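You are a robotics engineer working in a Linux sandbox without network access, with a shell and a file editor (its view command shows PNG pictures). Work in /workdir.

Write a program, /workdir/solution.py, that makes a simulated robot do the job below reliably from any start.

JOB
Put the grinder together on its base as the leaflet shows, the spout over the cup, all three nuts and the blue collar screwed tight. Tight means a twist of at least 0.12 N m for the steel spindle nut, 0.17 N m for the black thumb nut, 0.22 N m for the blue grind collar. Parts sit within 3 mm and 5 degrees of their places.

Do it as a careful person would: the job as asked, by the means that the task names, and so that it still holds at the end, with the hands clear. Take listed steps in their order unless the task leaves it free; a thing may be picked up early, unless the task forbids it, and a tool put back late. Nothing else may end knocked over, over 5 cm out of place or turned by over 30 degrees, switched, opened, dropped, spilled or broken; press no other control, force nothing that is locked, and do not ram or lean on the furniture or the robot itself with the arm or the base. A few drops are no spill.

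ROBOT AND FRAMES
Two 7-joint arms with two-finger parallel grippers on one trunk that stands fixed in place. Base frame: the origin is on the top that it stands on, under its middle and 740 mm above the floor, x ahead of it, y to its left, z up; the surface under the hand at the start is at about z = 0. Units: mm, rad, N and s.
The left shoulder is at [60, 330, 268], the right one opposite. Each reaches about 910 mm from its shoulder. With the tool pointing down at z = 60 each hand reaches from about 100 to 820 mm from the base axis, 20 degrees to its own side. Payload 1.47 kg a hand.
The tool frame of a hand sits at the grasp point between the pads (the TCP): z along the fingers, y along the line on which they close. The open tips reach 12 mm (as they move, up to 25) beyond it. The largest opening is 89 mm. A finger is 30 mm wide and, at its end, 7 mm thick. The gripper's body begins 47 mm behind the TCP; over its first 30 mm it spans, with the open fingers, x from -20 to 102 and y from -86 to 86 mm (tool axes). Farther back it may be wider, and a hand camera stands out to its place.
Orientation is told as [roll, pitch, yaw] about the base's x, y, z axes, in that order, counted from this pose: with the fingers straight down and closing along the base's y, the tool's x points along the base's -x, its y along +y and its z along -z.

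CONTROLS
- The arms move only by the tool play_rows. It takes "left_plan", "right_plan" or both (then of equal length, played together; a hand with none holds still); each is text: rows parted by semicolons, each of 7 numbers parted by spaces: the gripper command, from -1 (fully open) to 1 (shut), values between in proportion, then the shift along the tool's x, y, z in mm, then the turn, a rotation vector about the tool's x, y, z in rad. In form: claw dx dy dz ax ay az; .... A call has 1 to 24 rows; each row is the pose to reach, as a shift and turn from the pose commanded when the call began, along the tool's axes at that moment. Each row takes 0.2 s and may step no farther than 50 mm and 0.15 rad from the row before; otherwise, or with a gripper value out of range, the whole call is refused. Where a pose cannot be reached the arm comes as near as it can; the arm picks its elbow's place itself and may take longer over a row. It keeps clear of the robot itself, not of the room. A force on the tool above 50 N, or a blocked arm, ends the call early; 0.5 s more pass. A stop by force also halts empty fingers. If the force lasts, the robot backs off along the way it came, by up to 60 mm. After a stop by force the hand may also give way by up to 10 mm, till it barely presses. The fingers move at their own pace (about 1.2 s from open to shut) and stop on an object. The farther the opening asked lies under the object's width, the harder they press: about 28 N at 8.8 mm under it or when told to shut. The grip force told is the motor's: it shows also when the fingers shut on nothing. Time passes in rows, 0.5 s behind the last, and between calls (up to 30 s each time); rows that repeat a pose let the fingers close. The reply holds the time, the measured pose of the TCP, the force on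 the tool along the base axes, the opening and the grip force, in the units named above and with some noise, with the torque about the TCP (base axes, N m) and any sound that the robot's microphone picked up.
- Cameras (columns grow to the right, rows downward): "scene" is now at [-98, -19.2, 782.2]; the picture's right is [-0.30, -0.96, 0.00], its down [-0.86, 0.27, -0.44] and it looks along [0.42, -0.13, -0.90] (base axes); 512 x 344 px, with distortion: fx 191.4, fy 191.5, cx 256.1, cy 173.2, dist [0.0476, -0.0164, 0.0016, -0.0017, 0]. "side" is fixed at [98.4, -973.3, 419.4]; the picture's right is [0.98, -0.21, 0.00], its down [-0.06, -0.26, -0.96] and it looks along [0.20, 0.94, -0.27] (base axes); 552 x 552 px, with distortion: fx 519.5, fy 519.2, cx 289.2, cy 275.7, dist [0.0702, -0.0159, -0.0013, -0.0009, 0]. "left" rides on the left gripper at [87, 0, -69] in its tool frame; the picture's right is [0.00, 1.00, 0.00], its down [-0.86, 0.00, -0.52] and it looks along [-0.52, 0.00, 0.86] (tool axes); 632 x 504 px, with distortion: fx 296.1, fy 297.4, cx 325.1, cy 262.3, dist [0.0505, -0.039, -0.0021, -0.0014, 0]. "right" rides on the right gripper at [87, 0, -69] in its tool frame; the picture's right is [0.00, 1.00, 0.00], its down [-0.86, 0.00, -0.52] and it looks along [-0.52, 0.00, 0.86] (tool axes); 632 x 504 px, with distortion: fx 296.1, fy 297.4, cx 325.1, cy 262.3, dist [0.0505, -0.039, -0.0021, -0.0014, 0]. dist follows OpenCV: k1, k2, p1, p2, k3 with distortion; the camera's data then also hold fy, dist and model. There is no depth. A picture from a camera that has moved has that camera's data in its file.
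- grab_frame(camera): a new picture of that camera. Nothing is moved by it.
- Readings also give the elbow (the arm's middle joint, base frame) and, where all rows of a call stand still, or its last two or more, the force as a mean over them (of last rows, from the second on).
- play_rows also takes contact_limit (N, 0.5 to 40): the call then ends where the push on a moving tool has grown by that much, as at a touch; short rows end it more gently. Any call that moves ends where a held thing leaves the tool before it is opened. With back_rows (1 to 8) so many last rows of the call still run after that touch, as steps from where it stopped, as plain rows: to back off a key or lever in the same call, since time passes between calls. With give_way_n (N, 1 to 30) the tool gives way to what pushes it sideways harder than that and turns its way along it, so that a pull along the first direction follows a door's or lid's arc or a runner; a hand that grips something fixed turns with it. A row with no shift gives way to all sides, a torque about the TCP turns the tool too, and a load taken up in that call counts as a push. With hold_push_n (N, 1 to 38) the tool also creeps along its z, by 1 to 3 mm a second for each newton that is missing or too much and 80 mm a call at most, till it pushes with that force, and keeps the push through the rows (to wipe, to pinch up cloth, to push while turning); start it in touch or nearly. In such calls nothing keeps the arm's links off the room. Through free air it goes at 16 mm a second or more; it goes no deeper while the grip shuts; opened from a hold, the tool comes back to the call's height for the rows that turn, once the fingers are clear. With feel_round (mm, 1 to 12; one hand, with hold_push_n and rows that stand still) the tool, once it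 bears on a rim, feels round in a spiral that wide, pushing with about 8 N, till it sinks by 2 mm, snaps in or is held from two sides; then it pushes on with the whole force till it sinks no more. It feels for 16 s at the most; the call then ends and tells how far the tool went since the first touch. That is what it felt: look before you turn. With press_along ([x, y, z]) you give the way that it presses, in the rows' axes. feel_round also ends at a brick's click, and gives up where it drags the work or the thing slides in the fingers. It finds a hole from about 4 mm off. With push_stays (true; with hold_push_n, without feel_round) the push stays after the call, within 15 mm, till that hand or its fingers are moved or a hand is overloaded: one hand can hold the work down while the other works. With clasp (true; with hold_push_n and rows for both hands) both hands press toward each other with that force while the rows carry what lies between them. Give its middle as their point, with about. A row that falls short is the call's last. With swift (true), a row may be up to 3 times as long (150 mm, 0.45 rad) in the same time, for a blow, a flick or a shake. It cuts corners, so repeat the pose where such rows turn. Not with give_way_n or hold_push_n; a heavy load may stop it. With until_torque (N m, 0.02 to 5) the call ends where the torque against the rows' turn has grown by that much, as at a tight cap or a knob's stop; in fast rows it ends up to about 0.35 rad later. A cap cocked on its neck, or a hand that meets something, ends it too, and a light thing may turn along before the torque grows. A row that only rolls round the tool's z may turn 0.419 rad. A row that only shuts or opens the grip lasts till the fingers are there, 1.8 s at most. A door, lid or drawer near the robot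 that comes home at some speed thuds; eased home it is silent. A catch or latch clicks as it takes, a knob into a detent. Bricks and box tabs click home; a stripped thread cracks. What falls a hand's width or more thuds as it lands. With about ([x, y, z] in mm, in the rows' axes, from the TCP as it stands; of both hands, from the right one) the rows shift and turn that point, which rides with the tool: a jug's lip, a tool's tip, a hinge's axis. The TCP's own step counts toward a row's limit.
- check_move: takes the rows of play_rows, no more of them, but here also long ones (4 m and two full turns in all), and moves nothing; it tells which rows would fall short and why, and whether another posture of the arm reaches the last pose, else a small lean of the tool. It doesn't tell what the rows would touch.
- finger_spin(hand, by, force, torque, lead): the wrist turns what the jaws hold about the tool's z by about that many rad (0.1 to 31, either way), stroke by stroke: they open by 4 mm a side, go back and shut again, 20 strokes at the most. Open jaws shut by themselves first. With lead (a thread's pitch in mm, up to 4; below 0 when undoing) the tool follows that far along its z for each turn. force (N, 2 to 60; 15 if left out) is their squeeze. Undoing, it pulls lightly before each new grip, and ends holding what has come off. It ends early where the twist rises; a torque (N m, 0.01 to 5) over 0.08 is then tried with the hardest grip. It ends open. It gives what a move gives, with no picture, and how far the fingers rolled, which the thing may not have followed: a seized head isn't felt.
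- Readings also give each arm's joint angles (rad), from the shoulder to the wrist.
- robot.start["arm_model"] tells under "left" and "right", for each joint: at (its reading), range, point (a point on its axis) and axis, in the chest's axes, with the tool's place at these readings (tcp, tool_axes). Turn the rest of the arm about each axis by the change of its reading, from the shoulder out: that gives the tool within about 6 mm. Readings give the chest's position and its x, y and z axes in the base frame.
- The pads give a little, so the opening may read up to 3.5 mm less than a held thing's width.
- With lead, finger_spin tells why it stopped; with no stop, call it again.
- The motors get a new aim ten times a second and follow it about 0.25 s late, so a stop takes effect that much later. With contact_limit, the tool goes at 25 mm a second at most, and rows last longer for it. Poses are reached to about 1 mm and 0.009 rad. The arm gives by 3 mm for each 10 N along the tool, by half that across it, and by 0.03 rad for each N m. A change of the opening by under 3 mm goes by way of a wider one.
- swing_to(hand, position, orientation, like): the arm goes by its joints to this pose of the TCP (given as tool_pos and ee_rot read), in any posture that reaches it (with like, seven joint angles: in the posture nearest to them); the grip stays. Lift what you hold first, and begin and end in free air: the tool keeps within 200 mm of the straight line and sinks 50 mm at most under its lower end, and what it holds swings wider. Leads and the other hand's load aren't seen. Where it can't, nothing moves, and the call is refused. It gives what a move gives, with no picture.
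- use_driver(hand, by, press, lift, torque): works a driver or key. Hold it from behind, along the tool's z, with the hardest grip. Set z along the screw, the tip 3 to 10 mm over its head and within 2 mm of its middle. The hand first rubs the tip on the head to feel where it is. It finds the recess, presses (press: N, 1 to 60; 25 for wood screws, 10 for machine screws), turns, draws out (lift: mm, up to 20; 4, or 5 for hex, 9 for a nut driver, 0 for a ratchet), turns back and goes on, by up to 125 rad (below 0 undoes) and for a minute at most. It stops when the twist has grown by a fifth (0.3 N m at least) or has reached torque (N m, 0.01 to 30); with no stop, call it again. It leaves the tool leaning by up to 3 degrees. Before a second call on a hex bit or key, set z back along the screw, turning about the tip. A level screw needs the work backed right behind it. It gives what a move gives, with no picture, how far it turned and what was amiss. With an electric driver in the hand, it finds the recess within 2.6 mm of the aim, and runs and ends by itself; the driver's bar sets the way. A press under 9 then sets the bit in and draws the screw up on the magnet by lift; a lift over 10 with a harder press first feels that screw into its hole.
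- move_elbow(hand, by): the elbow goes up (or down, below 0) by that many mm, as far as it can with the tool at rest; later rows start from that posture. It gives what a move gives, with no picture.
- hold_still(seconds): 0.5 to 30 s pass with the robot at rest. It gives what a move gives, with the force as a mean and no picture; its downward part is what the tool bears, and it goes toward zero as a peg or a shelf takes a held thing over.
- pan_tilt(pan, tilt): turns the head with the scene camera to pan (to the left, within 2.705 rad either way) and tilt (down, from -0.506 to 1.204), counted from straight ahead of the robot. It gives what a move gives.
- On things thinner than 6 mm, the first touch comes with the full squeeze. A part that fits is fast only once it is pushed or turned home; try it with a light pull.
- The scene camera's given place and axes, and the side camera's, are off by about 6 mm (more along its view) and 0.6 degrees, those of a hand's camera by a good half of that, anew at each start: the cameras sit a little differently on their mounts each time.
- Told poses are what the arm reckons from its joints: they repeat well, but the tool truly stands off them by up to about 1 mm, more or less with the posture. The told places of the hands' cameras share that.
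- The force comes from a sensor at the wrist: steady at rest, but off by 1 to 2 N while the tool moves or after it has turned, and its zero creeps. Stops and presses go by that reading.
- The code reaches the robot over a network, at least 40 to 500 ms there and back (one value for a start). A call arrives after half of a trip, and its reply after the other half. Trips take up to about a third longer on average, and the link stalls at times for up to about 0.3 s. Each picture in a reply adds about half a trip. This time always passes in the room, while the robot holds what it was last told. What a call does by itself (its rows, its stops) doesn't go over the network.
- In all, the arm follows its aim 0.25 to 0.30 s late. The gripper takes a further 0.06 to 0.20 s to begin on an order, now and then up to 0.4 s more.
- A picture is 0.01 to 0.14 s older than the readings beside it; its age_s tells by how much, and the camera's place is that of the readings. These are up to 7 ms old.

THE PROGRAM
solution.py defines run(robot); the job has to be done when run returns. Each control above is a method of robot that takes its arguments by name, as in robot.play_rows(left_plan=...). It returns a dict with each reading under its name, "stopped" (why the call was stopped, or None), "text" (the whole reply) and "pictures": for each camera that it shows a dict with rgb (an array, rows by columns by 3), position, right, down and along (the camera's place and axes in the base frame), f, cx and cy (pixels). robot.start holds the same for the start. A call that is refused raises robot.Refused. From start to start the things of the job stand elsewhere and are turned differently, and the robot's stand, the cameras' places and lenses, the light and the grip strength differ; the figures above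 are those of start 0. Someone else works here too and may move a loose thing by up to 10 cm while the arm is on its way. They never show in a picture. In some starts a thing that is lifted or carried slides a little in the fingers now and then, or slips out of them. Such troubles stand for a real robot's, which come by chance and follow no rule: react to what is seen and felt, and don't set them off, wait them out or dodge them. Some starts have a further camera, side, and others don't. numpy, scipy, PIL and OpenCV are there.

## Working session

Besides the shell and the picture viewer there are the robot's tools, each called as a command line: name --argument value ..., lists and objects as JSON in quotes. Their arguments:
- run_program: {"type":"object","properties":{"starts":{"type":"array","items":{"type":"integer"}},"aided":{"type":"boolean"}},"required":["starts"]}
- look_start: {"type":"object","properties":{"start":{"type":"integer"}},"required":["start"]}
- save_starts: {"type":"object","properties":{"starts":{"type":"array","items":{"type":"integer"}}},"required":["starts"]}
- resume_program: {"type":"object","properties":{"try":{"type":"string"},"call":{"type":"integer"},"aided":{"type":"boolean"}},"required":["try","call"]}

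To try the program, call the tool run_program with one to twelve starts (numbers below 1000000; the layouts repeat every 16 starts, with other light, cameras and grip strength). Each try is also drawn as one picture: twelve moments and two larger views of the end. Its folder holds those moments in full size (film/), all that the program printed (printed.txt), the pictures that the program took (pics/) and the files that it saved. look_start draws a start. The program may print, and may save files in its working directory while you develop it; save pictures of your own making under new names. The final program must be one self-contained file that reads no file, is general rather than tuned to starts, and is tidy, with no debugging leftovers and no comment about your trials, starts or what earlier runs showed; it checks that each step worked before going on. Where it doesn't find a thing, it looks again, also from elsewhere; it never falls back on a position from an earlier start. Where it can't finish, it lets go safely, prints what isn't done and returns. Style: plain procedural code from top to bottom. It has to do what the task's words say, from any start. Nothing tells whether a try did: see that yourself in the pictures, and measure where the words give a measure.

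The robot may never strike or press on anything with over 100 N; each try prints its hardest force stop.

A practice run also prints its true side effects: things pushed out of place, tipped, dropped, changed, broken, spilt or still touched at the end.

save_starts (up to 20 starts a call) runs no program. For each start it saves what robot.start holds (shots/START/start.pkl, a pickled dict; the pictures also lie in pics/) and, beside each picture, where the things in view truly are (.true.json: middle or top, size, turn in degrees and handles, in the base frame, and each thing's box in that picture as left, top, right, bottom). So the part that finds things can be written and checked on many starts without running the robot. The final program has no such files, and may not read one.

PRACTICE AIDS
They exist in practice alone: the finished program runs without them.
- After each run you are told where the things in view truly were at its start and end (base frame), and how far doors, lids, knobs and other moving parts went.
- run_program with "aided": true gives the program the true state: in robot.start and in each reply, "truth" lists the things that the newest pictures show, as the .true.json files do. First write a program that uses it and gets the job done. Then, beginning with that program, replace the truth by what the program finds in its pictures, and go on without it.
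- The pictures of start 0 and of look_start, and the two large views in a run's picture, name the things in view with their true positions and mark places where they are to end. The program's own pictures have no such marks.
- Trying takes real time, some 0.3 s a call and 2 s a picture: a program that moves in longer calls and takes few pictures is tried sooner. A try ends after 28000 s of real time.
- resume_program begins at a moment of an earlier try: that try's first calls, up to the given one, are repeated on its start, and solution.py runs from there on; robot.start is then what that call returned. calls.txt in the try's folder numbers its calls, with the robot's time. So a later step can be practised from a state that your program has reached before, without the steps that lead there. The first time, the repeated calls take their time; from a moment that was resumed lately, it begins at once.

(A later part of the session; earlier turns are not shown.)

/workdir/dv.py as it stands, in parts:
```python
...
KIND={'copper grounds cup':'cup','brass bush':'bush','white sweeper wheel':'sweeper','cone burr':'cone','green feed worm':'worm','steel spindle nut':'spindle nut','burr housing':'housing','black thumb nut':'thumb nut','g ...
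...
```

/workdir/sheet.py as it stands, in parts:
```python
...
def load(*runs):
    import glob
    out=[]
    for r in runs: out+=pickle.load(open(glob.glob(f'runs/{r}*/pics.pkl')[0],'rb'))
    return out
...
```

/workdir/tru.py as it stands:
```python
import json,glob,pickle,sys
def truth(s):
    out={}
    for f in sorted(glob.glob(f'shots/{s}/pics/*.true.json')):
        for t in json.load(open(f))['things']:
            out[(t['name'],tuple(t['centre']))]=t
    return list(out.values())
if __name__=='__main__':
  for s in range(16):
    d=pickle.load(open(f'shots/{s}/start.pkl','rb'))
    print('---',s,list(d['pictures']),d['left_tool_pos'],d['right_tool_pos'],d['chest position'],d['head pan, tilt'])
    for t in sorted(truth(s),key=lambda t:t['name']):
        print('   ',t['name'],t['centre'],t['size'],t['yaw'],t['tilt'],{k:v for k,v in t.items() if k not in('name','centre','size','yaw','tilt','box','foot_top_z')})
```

```bash
cd /workdir; sed -n 360,700p src/5_job.py; cat src/9_dev.py; cat ed.py build.py dr.py x_drop.py
```

```text
    job['opening'][hand] = opening = opening_for(kind, pose, grip[3])
    depth = tip_length(width) - ((hull(kind, pose) - grip[:3]) @ tool_axes(grip)[:, 2]).min()
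    travel(hand, drawn_back(grip, depth + 10))
    for _ in range(2):
        if np.linalg.norm((stance_now(hand) - grip)[:3]) > 2.5:
            lower(hand, grip)
    slack = [2, 2, 0, 0, 0, 0.05 * (kind == 'housing' or toppled(pose))]
    seen, quality = fit_part([picture(hand, 'low ' + kind)], kind, pose, slack, (6, 4, 2, 2))
    position, axes = tool_now(hand)
    note('  low', (pose[:3] - position) @ axes, 'dz', round(position[2] - grip[2], 1), 'shift', (seen - pose)[:3] @ axes, round(quality, 2))  # dev
    there = quality > 0.6 * sure_merit(kind) and np.linalg.norm((seen - pose)[:2]) < 4
    if position[2] > grip[2] + 2 + 3 * toppled(pose) or not (there or toppled(pose)):
        return False
    set_fingers(hand, 0)
    gap = reading(hand, 'finger_gap')
    if toppled(pose) and gap > 3:
        width = gap + 2
    if not -8 < gap - width < 5:
        note('  gap', gap)  # dev
        set_fingers(hand, opening)
        job['misses'].append((kind, middle(kind, pose)[:2]))
        return False
    pic = picture(hand, 'shut ' + kind)
    position, axes = tool_now(hand)
    foot = (pose[:3] - position) @ axes * (1, toppled(pose), 1)
    seen, quality = fit_part([pic], kind, np.r_[position + axes @ foot, pose[3:]], slack, (4, 3, 2, 1.5))
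    note('  shut', reading(hand, 'finger_gap'), foot, 'shift', (seen[:3] - position) @ axes - foot, round((seen[5] - pose[5]) * 57.3, 1), round(quality, 2))  # dev
    pixels = project(pic, to_world(seen, skin(kind, to_local(seen, pic['eye']))) - SLIDES[:, None, None] * (0, 0, 1))
    job['load'] = dict(hand=hand, kind=kind, width=width, taken=pose, level=level_tilt(kind, pose, grip),
                       foot=foot, gripped=foot, shape=(hull(kind, pose) - pose[:3]) @ axes, down=-axes[2],
                       turned=seen[5] - stance_now(hand)[3], pixels=np.float32(pixels),
                       pattern=pattern(pic, pixels[SLIDES == 0])[0])
    forget(middle(kind, pose)[:2], radius_of(kind) + 10)
    job['loose'].remove(kind)
    return True


def release():
    width = job['load']['width']
    set_fingers(job['load']['hand'], min(width + (5 if width < 15 else 12), OPEN))


def let_go():
    release()
    job['load'] = None


def free_places(hand, tilt):
    """Stances at this tilt that stand the part in the fingers on a free piece of the table, the best first."""
    now, around, options = stance_now(hand), obstacles(), []
    for spot in to_world(job['base'], with_z(grid((-50, 0), 400, 30), 0)).reshape(-1, 3):
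        if -230 < behind_base(spot) < 130 and spot[0] > 100 and reach_to(hand, spot) < 520:
            for roll in (0, -1.2, 1.2, -2, 2, -2.9, 2.9) if tilt else (0,):
                stance = load_stance(spot[:2], 0, bearing(hand, spot) + roll, tilt)
                if reach_to(nearer_hand(spot), spot) > 260 and 230 < wrist_reach(hand, stance) < 600:
                    points = np.concatenate([hand_points(stance, job['load']['width'] + 12), load_points(stance)])
                    lift = np.array([0, 0, -points[:, 2].min()])
                    room = min(clearance(points + lift, around), clearance(load_points(stance), around) - 15,
                               (points[:, 2] + lift[2] - leaflet_height(points)).min())
                    effort = 0.03 * np.linalg.norm(spot[:2] - now[:2]) + 2 * abs(roll - wrap(now[3] - bearing(hand, now)))
                    options.append((min(room, 18) - effort, at_height(stance, stance[2] + lift[2])))
    return ranked(options)


def set_down():
    """Stand the part in the fingers on the table, as nearly upright as the hand can turn it."""
    hand = job['load']['hand']
    stances = free_places(hand, within_tilts(job['load']['level'] or 0))
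    for _ in range(3):
        stance = first_in_reach(hand, stances)
        if stance is None or not holding():
            break
        travel(hand, at_height(stance, headroom(hand, stance)))
        for _ in range(2):
            if holding() and stance_now(hand)[2] > stance[2] + 2:
                lower(hand, at_height(stance, stance[2] - 1))
        note('  set down', stance, stance_now(hand) - stance, reading(hand, 'finger_gap'))  # dev
        if stance_now(hand)[2] < stance[2] + 15:
            break
        stances = [other for other in stances if np.linalg.norm((other - stance)[:2]) > 70]
    give_up_load()


def give_up_load():
    """Open the fingers and count the part as loose again. One that has left them is looked for along its way."""
    kind, taken, held = job['load']['kind'], job['load']['taken'], holding()
    xy = load_points(stance_now(job['load']['hand'])).mean(0)[:2]
    let_go()
    job['loose'].append(kind)
    if toppled(taken) or not held:
        job['fallen'].add(kind)
    if held:
        job['sightings'].append((1.0, kind, upright(xy, 0, taken[5])))
    else:
        note('  LOST', kind, 'between', taken[:2], xy)  # dev
        job['sightings'] = [(merit, name, pose) for merit, name, pose in job['sightings']
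                            if name != kind or (kind == 'thumb nut' and merit > sure_merit(kind))]
        for share in (0.2, 0.8):
            look_over(taken[:2] + share * (xy - taken[:2]))


def pick_up(kind):
    for _ in range(10):
        hand, pose, grip = approach(kind)
        if not grasp(hand, kind, pose, grip):
            job['failed grips'].append(grip)
        elif grip[4] or toppled(pose):
            set_down()
        else:
            return hand
    raise RuntimeError(f'the {kind} could not be picked up')


# ---------------------------------------------------------------- fitting on

def seat_xy(seat):
    return to_world(job['base'], (*seat, 0))[:2]


def work_yaw(kind):
    """The camera points to the back of the base, but away from the box where the cup goes in."""
    return job['base'][5] + np.pi * (kind == 'cup')


def look_at_base(hand, kind, seat, tag):
    """A picture from above a seat in which the base has been measured, or None if the load was lost on the way."""
    for _ in range(3):
        stance = look_stance(hand, seat_xy(seat), work_yaw(kind), 215)
        if job['load'] and kind != 'cup':
            stance[:2] = seat_xy(seat)
            stance[2] = max(215, headroom(hand, stance))
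        travel(hand, stance)
        if job['load'] and not holding():
            return None
        pic = picture(hand, tag + kind)
        if fit_base(pic):
            return pic
        find_base(hand)
    raise RuntimeError('the base cannot be measured')


def fitted_offset(pic, kind, seat, z):
    """How far a picture shows a fitted part from its seat, and how clearly."""
    expected = upright(seat_xy(seat), z, job['base'][5])
    pose, quality = fit_part([pic], kind, expected, [1.5, 1.5, 0, 0, 0, 0.03 * (kind == 'housing')], (4, 3, 2, 1.5))
    return pose[:2] - expected[:2], quality


def insert(hand, xy, yaw, entry, rest):
    """Lower the held part onto its seat, feeling for the way in if it catches. Returns whether it rests there."""
    kind = job['load']['kind']
    travel(hand, load_stance(xy, entry + 6, yaw))
    if not (holding() and follow_slide(picture(hand, 'above ' + kind))):
        return False
    for _ in range(3):
        if np.linalg.norm(load_pose()[:2] - xy) > 0.3:
            follow(hand, [load_stance(xy, entry + 3, yaw)])
    note('  above', load_pose()[:2] - xy, wrap(stance_now(hand)[3] - yaw) * 57.3)  # dev
    for attempt in range(4):
        if attempt == 2:
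            stay(hand, hold_push_n=8, feel_round=4)
            xy = load_pose()[:2]
        else:
            lower(hand, load_stance(xy, rest - 1.5, yaw), 4 + attempt)
        note('  insert', attempt, load_pose()[:3] - (*xy, rest), reading(hand, 'force'))  # dev
        if load_pose()[2] > rest + 2 and holding():
            follow_slide(picture(hand, 'caught ' + kind))
        if load_pose()[2] < rest + 2 or not holding():
            return holding()
    return False


def regain(hand, xy, rest):
    """Feel for a part that has left the fingers right over its seat. Returns whether it is held again there."""
    if np.linalg.norm(load_pose()[:2] - xy) > 6:
        return False
    job['load']['foot'] = job['load']['gripped']
    release()
    stance = load_stance(xy, rest, stance_now(hand)[3])
    follow(hand, [at_height(stance, stance_now(hand)[2])])
    lower(hand, stance)
    set_fingers(hand, 0)
    note('  regain', load_pose()[:3] - (*xy, rest), reading(hand, 'finger_gap'))  # dev
    return load_pose()[2] < rest + 2 and holding()


def twist_borne(hand, kind, enough):
    """Turn a nut on in small steps with the hardest grip. Returns the highest twist felt, stopping at enough."""
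    zero, twist = reading(hand, 'torque')[2], 0.0
    set_fingers(hand, 0)
    felt = []  # dev
    for _ in range(24):
        play(hand, 2 * [(0, 0, 0, 0, 0, 0.004 + 18 / GRIP[kind][0] ** 2)])
        twist = max(twist, reading(hand, 'torque')[2] - zero)
        felt.append(round(reading(hand, 'torque')[2] - zero, 2))  # dev
        if twist >= enough:
            break
    set_fingers(hand, GRIP[kind][0] + 10)
    note('  twist', felt, 'zero', zero, reading(hand, 'torque')[2])  # dev
    return twist


def screw_home(hand, kind):
    pitch, home, wanted = THREAD[kind]
    start, rolled = load_pose(), 0.0
    needed = 2 * np.pi * (start[2] - home) / pitch
    for _ in range(8):
        reply = command('finger_spin', hand=hand, by=float(np.clip(needed + 8 - rolled, 6, 31)), force=20,
                        torque=1.4 * wanted, lead=pitch)
        rolled += abs(reply.get('fingers rolled', 0))
        job['opening'][hand] = GRIP[kind][0] + 10
        note('  spin', reply.get('fingers rolled'), reply.get('strokes'), 'foot', load_pose()[:3] - start[:3], 'left', needed - rolled, stance_now(hand)[4], reading(hand, 'joint angles'))  # dev
        roll = -INWARD[hand] * reading(hand, 'joint angles')[6]
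        follow(hand, [load_stance(start[:2], np.interp(rolled, (0, needed), (start[2], home)),
                                  stance_now(hand)[3] + max(-1.8 - roll, 0))])
        if reply['stopped']:
            twist = twist_borne(hand, kind, 1.2 * wanted)
            if twist >= 1.2 * wanted:
                print(f'the {kind} bears a twist of {twist:.2f} N m')
                return
        if rolled > needed + 25:
            break
    raise RuntimeError(f'the {kind} does not come tight')


def aim_at(pic, seat, host):
    """The place of a seat. One inside a fitted part lies where the picture shows that part."""
    if not host:
        return seat_xy(seat)
    offset, quality = fitted_offset(pic, *next(part for part in job['fitted'] if part[0] == host))
    note('  host', offset, round(quality, 2))  # dev
    return seat_xy(seat) + 0.8 * offset * (quality > 0.6 * sure_merit(host))


def bring_to_seat(kind, seat, entry, rest, host):
    """Fetch a part and lower it onto its seat. Returns the hand that still holds it there."""
    for _ in range(8):
        hand = job['load']['hand'] if job['load'] else pick_up(kind)
        pic = look_at_base(hand, kind, (0, 0), 'over ')
        if pic is None:
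            seated = False
        elif follow_slide(pic):
            yaw = job['base'][5] - job['load']['turned'] if kind == 'housing' else work_yaw(kind)
            seated = insert(hand, aim_at(pic, seat, host), yaw, entry, rest)
        else:
            note('  SLID')  # dev
            set_down()
            continue
        if seated or not holding() and regain(hand, seat_xy(seat), rest):
            return hand
        if not holding():
            give_up_load()
    raise RuntimeError(f'the {kind} does not go onto its seat')


def fit_on(kind, seat, entry, rest, host):
    note('STEP', kind)  # dev
    hand = bring_to_seat(kind, seat, entry, rest, host)
    try:
        if kind in THREAD:
            screw_home(hand, kind)
            rest = THREAD[kind][1]
    finally:
        let_go()
        job['fitted'].append((kind, seat, rest))
    offset, quality = fitted_offset(look_at_base(hand, kind, seat, 'placed '), kind, seat, rest)
    note('  placed', offset, round(quality, 2))  # dev
    if np.linalg.norm(offset) > 3 or quality < 0.5 * sure_merit(kind):
        note('  NOT SEEN ON SEAT')  # dev
        return  # dev
        raise RuntimeError(f'the {kind} is not seen on its seat')


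# ---------------------------------------------------------------- the job

def get_ready():
    """Find the base, calibrate both hand cameras on it and survey the table."""
    job['base'] = find_base_roughly()
    if not swing('left', parking('left')):
        park('left')
    swing('right', high_stance('right', bearing('right', job['base']), 320))
    for hand in ('right', 'left'):
        take_turn(hand)
        for _ in range(3):
            find_base(hand)
            if calibrate(hand):
                break
        else:
            raise RuntimeError(f'the {hand} camera cannot be calibrated')
        for stance in views(hand, SURVEY):
            look_round(hand, stance)
    note('stock', [(kind, pose[:2].round().tolist(), round(next(m for m, k, p in job['sightings'] if p is pose), 2)) for kind, pose in loose_parts()])  # dev


def withdraw():
    if job['load']:
        set_down()
    for hand in sorted(SHOULDER, key=lambda hand: np.linalg.norm(stance_now(hand)[:2] - job['base'][:2])):
        park(hand)


def run(robot):
    job.update(robot=robot, readings=robot.start, base=None, load=None, fitted=[], sightings=[], misses=[], fallen=set(),
               loose=[step[0] for step in STEPS], opening=dict.fromkeys(SHOULDER, OPEN),
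               mount={hand: np.zeros(6) for hand in SHOULDER})
    job['failed grips'] = []
    done = 0
    try:
        get_ready()
        for step in STEPS[:LAST]:
            fit_on(*step)
            done += 1
        print('the grinder is put together')
    except (RuntimeError, robot.Refused) as trouble:
        print(f'stopped: {trouble}; not done:', ', '.join(step[0] for step in STEPS[done:]))
    try:
        if job['base'] is not None:
            withdraw()
    except (RuntimeError, robot.Refused) as trouble:
        print('the hands could not be withdrawn:', trouble)


import pickle, time
np.set_printoptions(precision=2, suppress=True, linewidth=250, legacy='1.25')
T0 = time.time()


def note(*words):
    print(f"[{job['readings']['clock']:.0f}]", *words, file=open("notes.txt", "a"), flush=True)


def keep(tag, hand, raw):
    job['shots'] = job.get('shots', 0) + 1
    state = {k: v for k, v in job.items() if k not in ('robot', 'readings', 'sightings')}
    if state['load']: state['load'] = {k: v for k, v in state['load'].items() if k not in ('pixels', 'pattern')}
    state['readings'] = {k: v for k, v in job['readings'].items() if k not in ('pictures', 'arm_model')}
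    pickle.dump((tag, hand, dict(raw), state), open(f"s{job['shots']:03d}_{tag.replace(' ', '_')}.pkl", 'wb'))
import re
def sub(path, old, new):
    path='/workdir/src/'+path+'.py'
    s=open(path).read(); assert s.count(old)==1,(path,old[:60],s.count(old)); open(path,'w').write(s.replace(old,new))
def subfn(path,name,new):
    path='/workdir/src/'+path+'.py'
    s=open(path).read(); m=re.search(rf'^def {name}\(.*?(?=^\n\n(?:def |# ---)|\Z)',s,re.S|re.M); assert m,name
    open(path,'w').write(s[:m.start()]+new.strip('\n')+'\n'+s[m.end():])
import sys,re
src=''.join(open(f'/workdir/src/{f}.py').read() for f in('1_head','2_vision','3_find','4_room','5_job'))
if sys.argv[1]=='final':
    src=''.join(l for l in src.splitlines(True) if not l.rstrip().endswith('# dev')).replace('STEPS[:LAST]','STEPS')
    src=re.sub(r"picture\(hand, (?:'[a-z ]*'|tag)(?: \+ kind)?\)","picture(hand)",src).replace("def picture(hand, tag='')","def picture(hand)")
    src=re.sub(r", '(over|placed) '\)",")",src).replace("seat, tag):","seat):")
else: src+=open('/workdir/src/9_dev.py').read()+f'\nLAST = {sys.argv[1]}\n'
open('/workdir/solution.py','w').write(src); compile(src,'s','exec'); print(len(src.splitlines()),'lines')
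# dev env for looking at pictures dumped by a run
from dv import *
import dv
G=dv.__dict__
for f in('4_room','5_job'): exec(open(f'/workdir/src/{f}.py').read(),G)
def note(*w): print(*w)
G['note']=note
globals().update({k:v for k,v in G.items() if not k.startswith('__')})
def shot(path):
    tag,hand,raw,state=pickle.load(open(path,'rb')); job.clear(); job.update(state); job['sightings']=[]
    pic=develop(raw); pic['eye']=reading(hand,'tool_pos')-pic['axes']@TCP_IN_CAMERA
    return hand,remount(pic,job['mount'][hand])
def shots(run,pat='*'): return sorted(glob.glob(f'/workdir/runs/{run}/s[0-9]*_{pat}.pkl'))
def save(ims,cols,name='a'):
    h=max(i.shape[0] for i in ims); w=max(i.shape[1] for i in ims); rows=-(-len(ims)//cols)
    out=np.zeros((rows*h,cols*w,3),'uint8')
    for k,i in enumerate(ims): out[k//cols*h:k//cols*h+i.shape[0],k%cols*w:k%cols*w+i.shape[1]]=i
    cv2.imwrite(f'/workdir/v/{name}.png',out)

_command = command
def command(control, **arguments):
    reply = _command(control, **arguments)
    if 'truth' in reply and control == 'grab_frame': job['truth'] = reply['truth']
    return reply

NAME = {'cup':'copper grounds cup','bush':'brass bush','sweeper':'white sweeper wheel','cone':'cone burr','worm':'green feed worm','spindle nut':'steel spindle nut','housing':'burr housing','thumb nut':'black thumb nut','ring':'grey ring burr','collar':'blue grind collar','seal':'red throat seal','hopper':'clear bean hopper','guard':'yellow finger guard','lid':'black hopper lid'}

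def drop_on_way(hand, goal, rng):
    corners = np.array([stance_now(hand), *route(hand, goal)])
    corners[:, 3] = np.unwrap(corners[:, 3])
    path = []
    for start, end in zip(corners, corners[1:]):
        rows = max(np.linalg.norm((end - start)[:3]) / 42, np.linalg.norm((end - start)[3:]) / 0.13)
        path += list(np.linspace(start, end, int(rows) + 2)[1:])
    k = int(rng.integers(1, min(len(path), 19)))
    moves = moves_to(hand, (path + 4 * path[-1:])[:k + 5])
    claw = 1 - 2 * min(job['load']['width'] + 14, OPEN) / OPEN
    text = '; '.join(' '.join(f'{v:.4f}' for v in (1 if i < k else claw, *m)) for i, m in enumerate(moves))
    job['opening'][hand] = job['load']['width'] + 14
    stopped = command('play_rows', **{hand + '_plan': text})['stopped']
    return k, len(path), load_points(path[k]).mean(0), stopped

def run(robot):
    job.update(robot=robot, readings=robot.start, base=None, load=None, fitted=[], sightings=[], misses=[], fallen=set(),
               loose=[step[0] for step in STEPS], opening=dict.fromkeys(SHOULDER, OPEN), mount={hand: np.zeros(6) for hand in SHOULDER})
    job['failed grips'] = []
    get_ready()
    rng = np.random.default_rng(int(job['base'][0] * 1000))
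    for kind, seat, entry, rest, host in STEPS:
        note('STEP', kind)
        try:
            hand = pick_up(kind)
        except RuntimeError as e:
            note('FAILED', e); print('FAILED', e)
            continue
        taken = job['load']['taken']
        goal = np.array([*seat_xy(seat if kind != 'cup' else (-57, 0)), 215, work_yaw(kind), 0])
        k, n, at, stopped = drop_on_way(hand, goal, rng)
        xy = load_points(stance_now(hand)).mean(0)[:2]
        job['load'] = None
        job['dropped'] = (kind, taken, at, xy)
        found = None
        for place in (taken[:2] + 0.2 * (xy - taken[:2]), taken[:2] + 0.8 * (xy - taken[:2]), xy + (0, 150), xy - (0, 150), xy + (-100, 0)):
            look_over(place)
            things = job['truth']['things'] if isinstance(job['truth'], dict) else job['truth']
            mine = [t for t in things if t['name'].startswith(NAME[kind]) and not any(np.linalg.norm(p[:2] - t['centre'][:2]) < 8 for p in places_of(kind))]
            if mine:
                found = min(mine, key=lambda t: np.linalg.norm(np.array(t['centre'][:2]) - xy))
                if place is not None and np.linalg.norm(place - (taken[:2] + 0.2 * (xy - taken[:2]))) > 1: break
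        note('DROP', kind, 'row', k, 'of', n, 'at', at, to_local(job['base'], at)[:2], 'real' if stopped else '', found and (np.array(found['centre']) - at, found['tilt'], found['foot_top_z'], to_local(job['base'], found['centre'])[:2]))
        if found:
            c = np.array(found['centre']); hand = nearer_hand(c); take_turn(hand)
            job['opening'][hand] = 70
            job['dropped'] += (found,)
            pose = upright(c, max(found['foot_top_z'][1] - height_of(kind), 0))
            stance = look_stance(hand, c[:2], bearing(hand, c) + rng.uniform(-1, 1), found['foot_top_z'][1] + 85)
            aside = np.linalg.norm(stance[:2] + CAMERA_OUT * unit(stance[3]) - c[:2]) + radius_of(kind)
            stance[2] = max(stance[2], found['foot_top_z'][1] + 1.5 * aside - 60)
            if not near_wall(hand_points(stance, 70)):
                travel(hand, stance)
                picture(hand, 'fallen ' + kind)
    withdraw()
```

```bash
cd /workdir; ls runs | tail -30; tail -50 runs/022_start33/notes.txt | cut -c1-260; cat runs/022_start33/printed.txt | tail -5
```

```text
017_start24
017_start26
017_start28
017_start30
017_start31
018_start14
019_start1
019_start10
019_start12
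019_start13
019_start14
019_start2
019_start3
019_start4
019_start5
019_start6
020_start14
021_start14
022_start32
022_start33
022_start34
022_start36
022_start37
022_start38
022_start39
022_start41
022_start43
022_start44
022_start45
022_start62
[615]   set down [399.95 258.83  28.61  -0.21   0.  ] [ 0.15 -0.13  1.69 -0.   -0.02] 26.0
[618]   close [(0.43, 'spindle nut', [9.2, -0.2], 0, 0), (0.4, 'cone', [8.3, 0.0], 0, 0), (0.37, 'sweeper', [4.6, 10.8], 23, 94), (0.3, 'sweeper', [-27.5, 90.9], 18, 133)]
[630]   straighten [ 0.49 -0.21  0.87  2.53  0.23  0.76  2.09] [ 1.27 -0.19  0.09  2.5   0.02  0.83  2.24]
[631]   close [(0.31, 'housing', [-17.0, -18.5], 0, 0), (0.29, 'sweeper', [-100.8, -19.2], 23, 87), (0.26, 'sweeper', [-166.5, 66.2], 16, 46), (0.25, 'sweeper', [-72.2, -1.6], 0, 0)]
[647]   straighten [ 0.4  -1.04 -0.6   2.34 -0.52  1.74  0.67] [-0.68 -0.75 -0.01  2.38 -0.01  1.52  0.02]
[651]   close [(0.52, 'sweeper', [132.0, -36.3], 0, 0), (0.44, 'sweeper', [132.0, -36.3], 0, 0)]
[660]   straighten [ 0.07 -0.36  0.48  2.06  0.17  1.41 -0.16] [ 0.64 -0.31  0.01  2.06  0.01  1.39 -0.01]
[670]   travel miss right [-97.56 -73.32 120.26  -0.     0.  ] [123.96  25.72  65.04   0.22  -0.  ] [ 0.84 -0.84  0.75  2.68  0.57  1.22  0.96]
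[673]   straighten [ 0.84 -0.84  0.75  2.68  0.57  1.22  0.96] [ 1.63 -0.62  0.05  2.72  0.04  1.04  1.44]
[674]   travel miss right [-97.56 -73.32 120.26  -0.     0.  ] [124.16  25.22  65.14   0.21  -0.  ] [ 1.63 -0.62  0.05  2.72  0.04  1.04  1.44]
[674]   close [(0.33, 'sweeper', [151.3, -151.8], 0, 0), (0.31, 'sweeper', [17.5, 14.3], 18, 136)]
[676]   travel miss right [-47.86 -54.97 330.     1.94   0.  ] [  74.46    6.97 -144.6    -1.73   -0.  ] [ 1.63 -0.62  0.05  2.72  0.04  1.04  1.44]
[677]   straighten [ 1.63 -0.62  0.05  2.72  0.04  1.04  1.44] [ 1.63 -0.62  0.06  2.71  0.04  1.05  1.45]
[678]   travel miss right [-47.86 -54.97 330.     1.94   0.  ] [  74.36    6.97 -143.8    -1.72   -0.  ] [ 1.63 -0.62  0.05  2.71  0.04  1.05  1.44]
[693]   straighten [ 2.1  -0.93 -1.21  2.62 -0.94  1.18 -1.59] [ 0.9  -0.41 -0.06  2.66 -0.03  0.88 -2.29]
[694]   close [(0.3, 'sweeper', [69.8, 56.4], 23, 89), (0.25, 'sweeper', [-29.9, -26.7], 18, 131)]
[707]   close [(0.48, 'sweeper', [13.6, 39.9], 0, 0), (0.31, 'sweeper', [94.7, 150.3], 18, 136), (0.26, 'sweeper', [10.3, 145.3], 18, 138)]
[718]   travel miss right [-93.23 -67.73 120.23  -0.01   0.  ] [119.83  23.03  60.67   0.2    0.01] [ 0.63 -1.01  0.92  2.65  0.75  1.34  0.82]
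[721]   straighten [ 0.63 -1.01  0.92  2.65  0.75  1.34  0.82] [ 1.63 -0.6   0.05  2.72  0.04  1.02  1.46]
[722]   travel miss right [-93.23 -67.73 120.23  -0.01   0.  ] [119.53  22.83  60.57   0.2   -0.  ] [ 1.63 -0.6   0.05  2.72  0.04  1.02  1.46]
[722]   close [(0.32, 'sweeper', [154.0, -67.2], 23, 90), (0.28, 'sweeper', [10.9, 11.9], 18, 134)]
[724]   travel miss right [-43.13 -49.25 330.     1.92   0.  ] [  69.43    4.35 -149.2    -1.73   -0.  ] [ 1.63 -0.6   0.05  2.72  0.04  1.02  1.46]
[726]   straighten [ 1.63 -0.6   0.05  2.72  0.04  1.02  1.46] [ 1.63 -0.6   0.06  2.72  0.04  1.02  1.47]
[727]   travel miss right [-43.13 -49.25 330.     1.92   0.  ] [  69.33    4.35 -149.3    -1.73    0.  ] [ 1.63 -0.6   0.06  2.72  0.04  1.02  1.47]
[732]   close [(0.51, 'sweeper', [11.2, 51.0], 0, 0), (0.44, 'sweeper', [9.2, 47.8], 0, 0), (0.36, 'sweeper', [88.7, 161.9], 18, 134)]
[739]   straighten [ 1.67 -0.9  -0.41  2.37 -0.32  1.62  0.41] [ 0.94 -0.79  0.02  2.4   0.01  1.54 -0.02]
[740]   close [(0.68, 'spindle nut', [3.1, 4.1], 0, 0), (0.64, 'cone', [4.5, 7.3], 0, 0), (0.46, 'sweeper', [2.9, 3.2], 0, 0), (0.43, 'sweeper', [1.1, -0.7], 0, 0)]
[746]   close [(0.69, 'spindle nut', [2.0, 5.2], 0, 0), (0.61, 'cone', [3.8, 8.2], 0, 0), (0.46, 'sweeper', [2.0, 4.0], 0, 0), (0.46, 'sweeper', [0.2, 0.3], 0, 0)]
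[753]   straighten [ 0.59 -1.    0.46  2.82  0.4   1.29  1.22] [ 1.08 -0.86  0.04  2.83  0.03  1.17  1.57]
[764]   straighten [ 1.87 -1.11 -0.62  2.81 -0.56  1.39 -1.05] [ 1.12 -0.85  0.    2.82  0.    1.18 -1.61]
[765]   examined 0.37 [ 111.63 -222.85    6.28] lean 0 lowest 1.3
[765]   check [ 113.99 -222.07   32.91    0.32   -0.45] right hand would fall short: row 13 (row 13: the arm would meet the robot's body; short by 14.0 mm and 0.0 rad; no clear posture reaches the last pose from here; it does with the tool turned by [-0.22
[765]   grip sweeper right r 119 roll 0.8 tilt -0.45 room 13
[772]   low [12.06 -0.01 25.49] dz -0.2 shift [ 0.58 -0.95 -0.28] 0.38
[774]   gap 20.8
[779]   straighten [ 1.11 -0.5   0.46  3.14  0.04  0.87 -0.48] [ 1.11 -0.81  0.02  2.92  0.01  1.03 -0.81]
[781]   close [(0.67, 'spindle nut', [1.2, 1.9], 0, 0), (0.64, 'cone', [2.9, 5.2], 0, 0), (0.4, 'sweeper', [111.0, 123.0], 23, 92), (0.28, 'hopper', [9.8, 10.0], 0, 0)]
[789]   straighten [ 1.28 -0.43 -0.49  2.71 -0.27  0.83 -2.09] [ 0.93 -0.43 -0.12  2.68 -0.07  0.89 -2.24]
[790]   close [(0.3, 'sweeper', [61.5, 73.2], 23, 92), (0.25, 'sweeper', [-35.8, -11.9], 18, 135)]
[806]   close [(0.48, 'sweeper', [-69.6, -53.5], 23, 87), (0.29, 'sweeper', [150.6, 159.3], 18, 127)]
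[818]   straighten [-1.   -1.09  0.49  2.48  0.43  1.68  2.54] [-0.46 -0.89  0.22  2.49  0.17  1.53  2.92]
[819]   close [(0.3, 'sweeper', [374.3, 246.3], 97, 128), (0.29, 'sweeper', [139.3, -24.7], 23, 89)]
[837]   straighten [ 2.06 -1.01  0.54  2.36  0.46  1.7  -0.6 ] [ 2.47 -0.86  0.34  2.39  0.26  1.58 -0.33]
[839]   travel miss right [ 40.22 -80.78 330.     1.65   0.  ] [-100.22  -30.22    0.4     0.42   -0.  ] [ 2.   -0.79  0.04  2.4   0.04  1.54 -0.04]
[841]   straighten [ 2.   -0.79  0.04  2.4   0.04  1.54 -0.04] [ 2.   -0.79  0.05  2.4   0.04  1.54 -0.04]
[842]   travel miss right [ 40.22 -80.78 330.     1.65   0.  ] [-100.42  -30.42    0.4     0.42   -0.  ] [ 2.   -0.79  0.05  2.4   0.04  1.54 -0.04]
[845]   travel miss right [290.82 -80.58 173.7   -0.32   0.  ] [-351.02  -30.62  156.6     2.39   -0.  ] [ 2.   -0.79  0.05  2.4   0.04  1.54 -0.04]
[847]   straighten [ 2.   -0.79  0.05  2.4   0.04  1.54 -0.04] [ 2.   -0.79  0.05  2.4   0.04  1.54 -0.04]
[848]   travel miss right [290.82 -80.58 173.7   -0.32   0.  ] [-351.02  -30.62  156.7     2.39   -0.  ] [ 2.   -0.79  0.05  2.4   0.04  1.54 -0.04]
[848]   close [(0.42, 'sweeper', [10.4, -2.5], 79, 0), (0.32, 'sweeper', [-67.0, 62.5], 10, 180)]
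stopped: row 1 steps farther than a row can; nothing moved; not done: sweeper, cone, worm, spindle nut, housing, thumb nut, thumb nut, ring, collar, seal, hopper, guard, lid
the hands could not be withdrawn: row 1 steps farther than a row can; nothing moved
```

```bash
cd /workdir; tail -42 runs/022_start44/notes.txt | cut -c1-260; cat runs/022_start44/printed.txt | tail -5; cat t_lost.py; cat t_base.py
```

```text
[1076]   check [-121.21   24.67   27.54   -1.72    0.  ] left hand would fall short: row 1, 2, 3, 4, 5, 6, 7 (row 1: the arm would meet the robot's body; short by 61.0 mm and 0.035 rad; another posture of the arm reaches the last pose)
[1076]   check [-118.84   34.73   30.69   -2.32   -0.3 ] left hand would fall short: row 1, 2, 3, 4, 5, 6, 7, 8, 9 (row 1: the arm would meet the robot's body; short by 43.0 mm and 0.122 rad; another posture of the arm reaches the last pose)
[1076]   check [-126.01   26.97   27.44   -2.32    0.  ] left hand would fall short: row 1, 2, 3, 4, 5, 6, 7, 8, 9 (row 1: the arm would meet the robot's body; short by 44.0 mm and 0.105 rad; another posture of the arm reaches the last pose)
[1076]   check [-111.26   36.1    27.49    0.28    0.  ] left hand would fall short: row 1, 2, 3, 4, 5, 6, 7, 8, 9, 10, 11, 12, 13, 14, 15, 16, 17 (row 1: the arm would meet the robot's body; short by 19.0 mm and 0.105 rad; another posture of the arm reache
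[1076]   check [-121.1    32.6    30.73    0.68   -0.3 ] left hand would fall short: row 1, 2, 3, 4, 5, 6, 7, 8, 9, 10, 11, 12 (row 1: the arm would meet the robot's body; short by 16.0 mm and 0.122 rad; another posture of the arm reaches the last pose)
[1076]   check [-118.41   33.92   30.82   -2.92   -0.3 ] left hand would fall short: row 1, 2, 3, 4, 5, 6, 7, 8, 9, 10, 11, 12, 13, 14 (row 1: the arm would meet the robot's body; short by 25.0 mm and 0.122 rad; another posture of the arm reaches the last p
[1088]   travel miss left [-125.82   14.6   330.     -2.1     0.  ] [160.22 -24.2  -22.4    0.58   0.  ] [ 1.61 -0.47  0.03  2.26  0.01  1.35  0.11]
[1090]   straighten [ 1.61 -0.47  0.03  2.26  0.01  1.35  0.11] [ 1.61 -0.47  0.03  2.26  0.01  1.35  0.11]
[1091]   travel miss left [-125.82   14.6   330.     -2.1     0.  ] [160.22 -24.2  -22.4    0.58   0.  ] [ 1.61 -0.47  0.03  2.26  0.01  1.35  0.11]
[1103]   straighten [ 0.36 -1.03 -0.58  2.34 -0.5   1.73  0.65] [-0.7  -0.76  0.    2.38 -0.    1.52  0.01]
[1109]   straighten [ 0.13 -0.74  0.65  2.55  0.44  1.26 -0.19] [ 0.88 -0.58  0.02  2.57  0.01  1.15  0.21]
[1110]   close [(0.3, 'ring', [10.7, -76.8], 28, 90)]
[1118]   travel miss right [-11.24 -13.51 148.76   0.22   0.  ] [47.44 15.61 28.74  0.1   0.  ] [ 1.08 -0.47  0.53  2.58  0.28  0.99  1.09]
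[1121]   straighten [ 1.08 -0.47  0.53  2.58  0.28  0.99  1.09] [ 1.59 -0.41  0.05  2.59  0.02  0.96  1.3 ]
[1122]   travel miss right [-11.24 -13.51 148.76   0.22   0.  ] [47.74 15.51 28.64  0.11  0.  ] [ 1.59 -0.41  0.05  2.59  0.02  0.95  1.3 ]
[1122]   close [(0.36, 'ring', [-40.7, 56.3], 28, 92)]
[1137]   straighten [ 1.61 -0.61  0.41  2.81  0.28  0.92  1.38] [ 1.94 -0.58  0.05  2.81  0.04  0.9   1.57]
[1138]   close [(0.32, 'ring', [-134.0, 76.0], 47, 136), (0.26, 'ring', [12.2, 11.8], 17, 46)]
[1141]   travel miss right [ -7.72 -36.25 330.     1.8    0.  ] [ -39.28  -31.85 -149.1    -1.1     0.  ] [ 1.97 -0.62 -0.01  2.73 -0.01  1.03  1.27]
[1142]   swing refused right [-47.  -68.1 180.9   0.7   0. ]
[1142]   straighten [ 1.97 -0.62 -0.01  2.73 -0.01  1.03  1.27] [ 1.97 -0.62 -0.01  2.73 -0.01  1.03  1.27]
[1143]   travel miss right [ -7.72 -36.25 330.     1.8    0.  ] [ -39.28  -31.95 -149.3    -1.1     0.  ] [ 1.97 -0.62 -0.01  2.73 -0.01  1.03  1.27]
[1147]   close [(0.32, 'ring', [-130.1, 72.0], 47, 133), (0.25, 'ring', [5.6, 4.1], 17, 47)]
[1150]   travel miss right [ -3.72 -30.92 330.     1.78   0.  ] [ -46.58  -39.58 -182.9    -1.35    0.  ] [ 1.93 -0.56  0.05  2.79  0.03  0.91  1.52]
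[1152]   straighten [ 1.93 -0.56  0.05  2.79  0.03  0.91  1.52] [ 1.9  -0.56  0.07  2.8   0.05  0.91  1.5 ]
[1152]   travel miss right [ -3.72 -30.92 330.     1.78   0.  ] [ -46.38  -38.78 -180.3    -1.34   -0.  ] [ 1.9  -0.56  0.07  2.79  0.05  0.92  1.49]
[1156]   travel miss right [ 40.22 -80.78 330.     1.65   0.  ] [ -90.22   10.88 -180.5    -1.2    -0.  ] [ 1.9  -0.56  0.07  2.79  0.05  0.92  1.49]
[1157]   swing refused right [-50.   -69.9  149.5    0.45  -0.  ]
[1157]   straighten [ 1.9  -0.56  0.07  2.79  0.05  0.92  1.49] [ 1.9  -0.56  0.07  2.79  0.05  0.92  1.49]
[1158]   travel miss right [ 40.22 -80.78 330.     1.65   0.  ] [ -89.22   10.38 -178.7    -1.19   -0.  ] [ 1.9  -0.57  0.06  2.79  0.04  0.93  1.47]
[1162]   travel miss right [ 258.86 -497.5   330.     -0.7     0.  ] [-307.86  427.   -178.8     1.16   -0.  ] [ 1.9  -0.57  0.07  2.79  0.04  0.93  1.47]
[1164]   straighten [ 1.9  -0.57  0.07  2.79  0.04  0.93  1.47] [ 1.83 -0.58  0.13  2.79  0.09  0.93  1.43]
[1164]   travel miss right [ 258.86 -497.5   330.     -0.7     0.  ] [-307.86  426.8  -179.      1.16   -0.  ] [ 1.84 -0.58  0.13  2.79  0.09  0.93  1.43]
[1165]   travel miss right [ 258.86 -497.5   330.     -0.7     0.  ] [-307.86  426.8  -179.      1.16   -0.  ] [ 1.84 -0.58  0.13  2.79  0.09  0.93  1.43]
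[1168]   straighten [ 1.84 -0.58  0.13  2.79  0.09  0.93  1.43] [ 1.79 -0.58  0.18  2.79  0.12  0.93  1.41]
[1168]   travel miss right [ 258.86 -497.5   330.     -0.7     0.  ] [-307.86  426.7  -179.2     1.16   -0.  ] [ 1.79 -0.58  0.18  2.79  0.12  0.93  1.41]
[1169]   travel miss right [ 258.86 -497.5   330.     -0.7     0.  ] [-307.86  426.7  -179.2     1.16   -0.  ] [ 1.79 -0.58  0.18  2.79  0.12  0.93  1.41]
[1171]   straighten [ 1.79 -0.58  0.18  2.79  0.12  0.93  1.41] [ 1.9  -0.57  0.06  2.79  0.04  0.93  1.47]
[1172]   travel miss right [ 258.86 -497.5   330.     -0.7     0.  ] [-307.66  427.1  -179.1     1.16   -0.  ] [ 1.9  -0.57  0.07  2.79  0.04  0.93  1.47]
[1173]   travel miss right [ 258.86 -497.5   330.     -0.7     0.  ] [-307.56  427.1  -179.1     1.16   -0.  ] [ 1.9  -0.57  0.07  2.79  0.04  0.93  1.47]
[1175]   straighten [ 1.9  -0.57  0.07  2.79  0.04  0.93  1.47] [ 1.87 -0.57  0.09  2.79  0.07  0.93  1.45]
[1176]   travel miss right [ 258.86 -497.5   330.     -0.7     0.  ] [-307.56  427.1  -179.1     1.16   -0.  ] [ 1.87 -0.57  0.09  2.79  0.07  0.93  1.45]
the spindle nut bears a twist of 0.20 N m
the thumb nut bears a twist of 0.25 N m
the thumb nut bears a twist of 0.21 N m
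stopped: the right arm cannot be moved out of the way; not done: ring, collar, seal, hopper, guard, lid
the hands could not be withdrawn: the right arm cannot be moved out of the way
from dr import *
import sys
def cases():
  for path in sorted(glob.glob('runs/019_*/s*_survey.pkl')):
    hand,pic=shot(path)
    if 'dropped' not in job or len(job['dropped'])!=4: continue
    kind=job['dropped'][0]
    nxt=[p for p in sorted(glob.glob(os.path.dirname(path)+'/s*_*.pkl')) if p>path and 'survey' not in p]
    if not nxt or 'fallen' not in nxt[0]: continue
    t=pickle.load(open(nxt[0],'rb'))[3]['dropped'][4]; c=np.array(t['centre'])
    if not in_frame(pic,project(pic,c),True): continue
    others=[np.r_[o['centre'][:2],max(o['size'][:2])/2 if 'housing' not in o['name'] else 45,100] for o in job['truth'] if o['name'] in KIND and np.linalg.norm(np.array(o['centre'])-c)>3]
    yield path,pic,kind,t,c,np.array(others)
def spots(pic,kind,centre,reach,floor,mode):
    cells, z = grid(centre, reach, 1.5), floor+height_of(kind) / 2
    framed = in_frame(pic, project(pic, with_z(cells, z)), True)
    view=plan_view(pic, cells, z)
    edges = np.linalg.norm(edge_field(view, 3 * pic['grain']), axis=-1) * framed
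    busy = cv2.GaussianBlur(edges, (0, 0), 0.5 * radius_of(kind))
    if mode:
        table=np.percentile(view[framed],65,axis=0)
        r,g,b=np.moveaxis(np.log((cv2.GaussianBlur(view,(0,0),1).clip(0)+8)/(table+8)),-1,0)
        br,*hue,spread=TINT[kind]; hue=np.array(hue); seen=np.stack([r-g,b-g],-1)
        h=hue*np.clip(seen@hue/np.dot(hue,hue),.65,1.2)[...,None]
        like=np.exp(-.25*(((g-br)/(spread+.2))**2+(((seen-h)/(.06+.18*np.linalg.norm(hue)))**2).sum(-1)))
        like=cv2.GaussianBlur(np.float32(like*framed),(0,0),.5*radius_of(kind))
        busy=busy*like if mode==1 else np.sqrt(busy)*like
    peaks = (busy == maximum_filter(busy, 9)) & (busy > 1.5 * np.median(busy[framed]))
    return cells[peaks][np.argsort(-busy[peaks])]
if __name__=='__main__':
  for path,pic,kind,t,c,others in cases():
    if c[2]>78 or t['tilt']<20: continue
    centre=pic['eye'][:2] + 0.4 * pic['eye'][2] * pic['axes'][:2, 2]
    known=np.r_[others,grinder_cylinders(),robot_cylinders()]; out=[]
    for mode in (0,1,2):
        S=[s for s in spots(pic,kind,centre,440,0,mode) if clearance(with_z(s,1),known)>0 and behind_base(with_z(s,0))<320]
        d=np.linalg.norm(np.array(S).reshape(-1,2)-c[:2],axis=1); k=np.flatnonzero(d<radius_of(kind)+3)
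        out.append((int(k[0]),round(d[k[0]])) if len(k) else None)
    print(path[9:-11].ljust(14),kind.ljust(12),t['tilt'],round(np.linalg.norm(c-pic['eye'])),out)
from dr import *
import collections
def studs(eye):
    P=[]
    for side in (-1,1):
        place=np.array([0,side*STUD_OFFSET,0]); c,s=round_edges('stud',eye-place); P.append((c+place,s))
    return tuple(np.concatenate(p) for p in zip(*P))
def both(eye,front=True):
    c,s=box_edges(eye); s=s.copy()
    if not front: s[0]=False
    c2,s2=studs(eye); return np.r_[c,c2],np.r_[s,s2]
R=collections.defaultdict(list)
for run in sorted(glob.glob('runs/022_*')):
    run=os.path.basename(run); last={}
    P=shots(run,'*')
    for i,p in enumerate(P):
        tag=os.path.basename(p)[5:-4]
        if not tag.startswith('over'): continue
        nxt=[q for q in P[i:] if 'placed' in q][:1]
        if not nxt: continue
        hand,pic=shot(nxt[0]); ref,q=fit([pic],box_edges,job['base'],[3,3,0,0,0,.03],(4,3,2,1.5,1.5))
        hand,pic=shot(p); out=[]
        for m in (box_edges,both,lambda e:both(e,False)):
            f,q=fit([pic],m,job['base'],[3,3,0,0,0,.03],(4,3,2,1.5,1.5)); out+=[*to_local(ref,f[:3])[:2],(f[5]-ref[5])*57.3,q]
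        R[tag].append(out)
for k,v in R.items():
    v=np.array(v); print(k.ljust(17),len(v),np.median(v,0),'sd',v.std(0)[[0,1,4,5,8,9]])
```

```bash
cd /workdir; cat dv.py | head -40; python3 - <<'E'
from dr import *
import json
rows=[]
for s in range(16):
    T=json.load(open(glob.glob(f'shots/{s}/pics/*scene.true.json')[0]))
    T=T['things'] if isinstance(T,dict) else T
    for t in T:
        c=np.array(t.get('centre') or t.get('middle'))
        if t['name'] in KIND: rows.append((round(np.hypot(*c[:2])),s,t['name'],c[:2].round()))
for r in sorted(rows,key=lambda r:r[0])[:14]: print(r)
print()
for r in sorted(rows,key=lambda r:r[3][0])[:10]: print(r)
# all TCP positions used in pictures of successful runs
P=[]
for p in glob.glob('runs/022_*/s[0-9]*.pkl')+glob.glob('runs/017_*/s[0-9]*.pkl'):
    if 'start33' in p or 'start44' in p: continue
    tag,hand,raw,state=pickle.load(open(p,'rb')); t=state['readings'][hand+'_tool_pos']
    P.append((round(np.hypot(t[0],t[1])),p[5:],np.round(t)))
for r in sorted(P,key=lambda r:r[0])[:25]: print(r)
E
```

```text
import glob,pickle,json,os,time
exec(open('/workdir/src/1_head.py').read()); exec(open('/workdir/src/2_vision.py').read())
for f in ('3_find',):
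    if os.path.exists(f'/workdir/src/{f}.py'): exec(open(f'/workdir/src/{f}.py').read())
np.set_printoptions(precision=2,suppress=True,linewidth=220)
from vp import grid as tile
from sheet import load
from tru import truth
KIND={'copper grounds cup':'cup','brass bush':'bush','white sweeper wheel':'sweeper','cone burr':'cone','green feed worm':'worm','steel spindle nut':'spindle nut','burr housing':'housing','black thumb nut':'thumb nut','grey ring burr':'ring','blue grind collar':'collar','red throat seal':'seal','clear bean hopper':'hopper','yellow finger guard':'guard','black hopper lid':'lid'}
def tpose(t):
    c=np.array(t['centre'][:2],float); yaw=0
    if 'housing' in t['name']: yaw=np.radians(t['yaw']+90); c=c+22*unit(yaw)
    return upright(c,0,wrap(yaw))
def overlay(pic,model,pose,size=300,pad=12,label=''):
    C,seen=model(to_local(pose,pic['eye'])); u=project(pic,to_world(pose,C))[seen]
    lo,hi=u.min(0)-pad,u.max(0)+pad; c=(lo+hi)/2; k=size/(hi-lo).max()
    A=np.array([[k,0,size/2-k*c[0]],[0,k,size/2-k*c[1]]]); im=cv2.warpAffine(pic['image'][...,::-1],A,(size,size),flags=cv2.INTER_CUBIC)
    im=(255*(im/255.)**.7).astype('uint8')
    for v in np.round(u*k+A[:,2]).astype(int):
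        if 0<=v.min() and v.max()<size: im[v[1],v[0]]=(255,0,255)
    cv2.putText(im,label,(2,11),0,.4,(0,255,255)); return im
def bundle(x,views,prior,spans=(3,2,1.5,1.5,1.5),eps=None):
    """views(x) -> list of (pic, world curves, seen); prior: sigma for each number"""
    x=np.array(x,float); x0=x.copy(); prior=np.array(prior,float); free=np.flatnonzero(prior)
    for span in spans:
        V=views(x); U=[project(p,C) for p,C,s in V]; E=[nearest_edges(v[0],u,span) for v,u in zip(V,U)]; S=[v[2]&in_frame(v[0],u) for v,u in zip(V,U)]
        J=[]
        for i in free:
            y=x.copy(); y[i]+=prior[i]*.003
            J.append(np.concatenate([((project(p,C)-u)*e[0]).sum(-1)[s] if C.shape[:2]==u.shape[:2] else np.zeros(s.sum()) for (p,C,_),u,e,s in zip(views(y),U,E,S)])/.003)
        J=np.array(J).T; off,cl,ln=[np.concatenate([e[k][s] for e,s in zip(E,S)]) for k in(1,2,3)]; miss=off; ch=(x-x0)[free]/prior[free]
        for sc in span*np.array([1,.6,.4,.3,.3]):
            W=J.T*(cl*ln/(1+(miss/sc)**2)**2); st=np.linalg.solve(W@J+np.eye(len(free)),W@off-ch); miss=off-J@st
        x[free]+=st*prior[free]
    return x,np.average(cl*np.exp(-(miss/.9)**2),weights=ln)
(107, 3, 'blue grind collar', array([101., -36.]))
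(113, 3, 'clear bean hopper', array([97., 58.]))
(114, 4, 'copper grounds cup', array([112., -20.]))
(135, 12, 'white sweeper wheel', array([130.,  35.]))
(137, 2, 'white sweeper wheel', array([ 21., 135.]))
(138, 4, 'red throat seal', array([ 74., 116.]))
(145, 1, 'red throat seal', array([142., -27.]))
(148, 10, 'grey ring burr', array([140.,  49.]))
(150, 0, 'red throat seal', array([141., -52.]))
(150, 4, 'black thumb nut', array([142.,  49.]))
(153, 5, 'grey ring burr', array([146., -45.]))
(156, 13, 'red throat seal', array([ 116., -104.]))
(158, 7, 'black thumb nut', array([127., -94.]))
(165, 15, 'copper grounds cup', array([ 84., 142.]))

(137, 2, 'white sweeper wheel', array([ 21., 135.]))
(222, 12, 'yellow finger guard', array([ 25., 221.]))
(181, 0, 'black hopper lid', array([  32., -178.]))
(407, 14, 'brass bush', array([  55., -403.]))
(176, 10, 'cone burr', array([  63., -164.]))
(237, 3, 'brass bush', array([ 71., 226.]))
(190, 13, 'grey ring burr', array([ 71., 176.]))
(138, 4, 'red throat seal', array([ 74., 116.]))
(165, 15, 'copper grounds cup', array([ 84., 142.]))
(167, 8, 'blue grind collar', array([  89., -141.]))
(87, '017_start28/s036_close_sweeper.pkl', array([ 74.,  45., 102.]))
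(90, '022_start62/s032_survey.pkl', array([ 41., -80., 330.]))
(90, '017_start19/s094_close_collar.pkl', array([ 54., -72., 117.]))
(92, '017_start20/s018_close_cup.pkl', array([ 70., -60., 145.]))
(93, '017_start19/s109_close_hopper.pkl', array([ 45.,  81., 154.]))
(93, '017_start30/s033_survey.pkl', array([-16., -92., 332.]))
(106, '017_start24/s022_close_cup.pkl', array([ 85.,  64., 143.]))
(107, '017_start19/s096_shut_collar.pkl', array([101., -36.,  43.]))
(107, '017_start19/s095_low_collar.pkl', array([101., -36.,  43.]))
(109, '022_start36/s078_close_thumb_nut.pkl', array([ 87.,  65., 106.]))
(112, '022_start36/s098_close_seal.pkl', array([ 32., 107., 114.]))
(113, '017_start19/s110_low_hopper.pkl', array([97., 58., 70.]))
(113, '017_start19/s111_shut_hopper.pkl', array([97., 58., 70.]))
(114, '022_start36/s019_low_cup.pkl', array([112., -20.,  60.]))
(114, '022_start36/s020_shut_cup.pkl', array([112., -20.,  60.]))
(114, '017_start20/s019_low_cup.pkl', array([112., -20.,  60.]))
(114, '017_start20/s020_shut_cup.pkl', array([112., -20.,  60.]))
(117, '017_start17/s105_close_seal.pkl', array([ 98., -64., 102.]))
(128, '017_start18/s024_close_bush.pkl', array([ 70., 107., 106.]))
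(128, '017_start24/s024_shut_cup.pkl', array([126.,  25.,  61.]))
(128, '017_start24/s023_low_cup.pkl', array([126.,  25.,  61.]))
(129, '022_start37/s090_close_ring.pkl', array([100., -80., 123.]))
(130, '022_start45/s077_close_ring.pkl', array([ 75., 106., 257.]))
(130, '022_start45/s092_close_seal.pkl', array([  75., -106.,  102.]))
(131, '022_start32/s095_close_seal.pkl', array([ 95., -89., 102.]))
```

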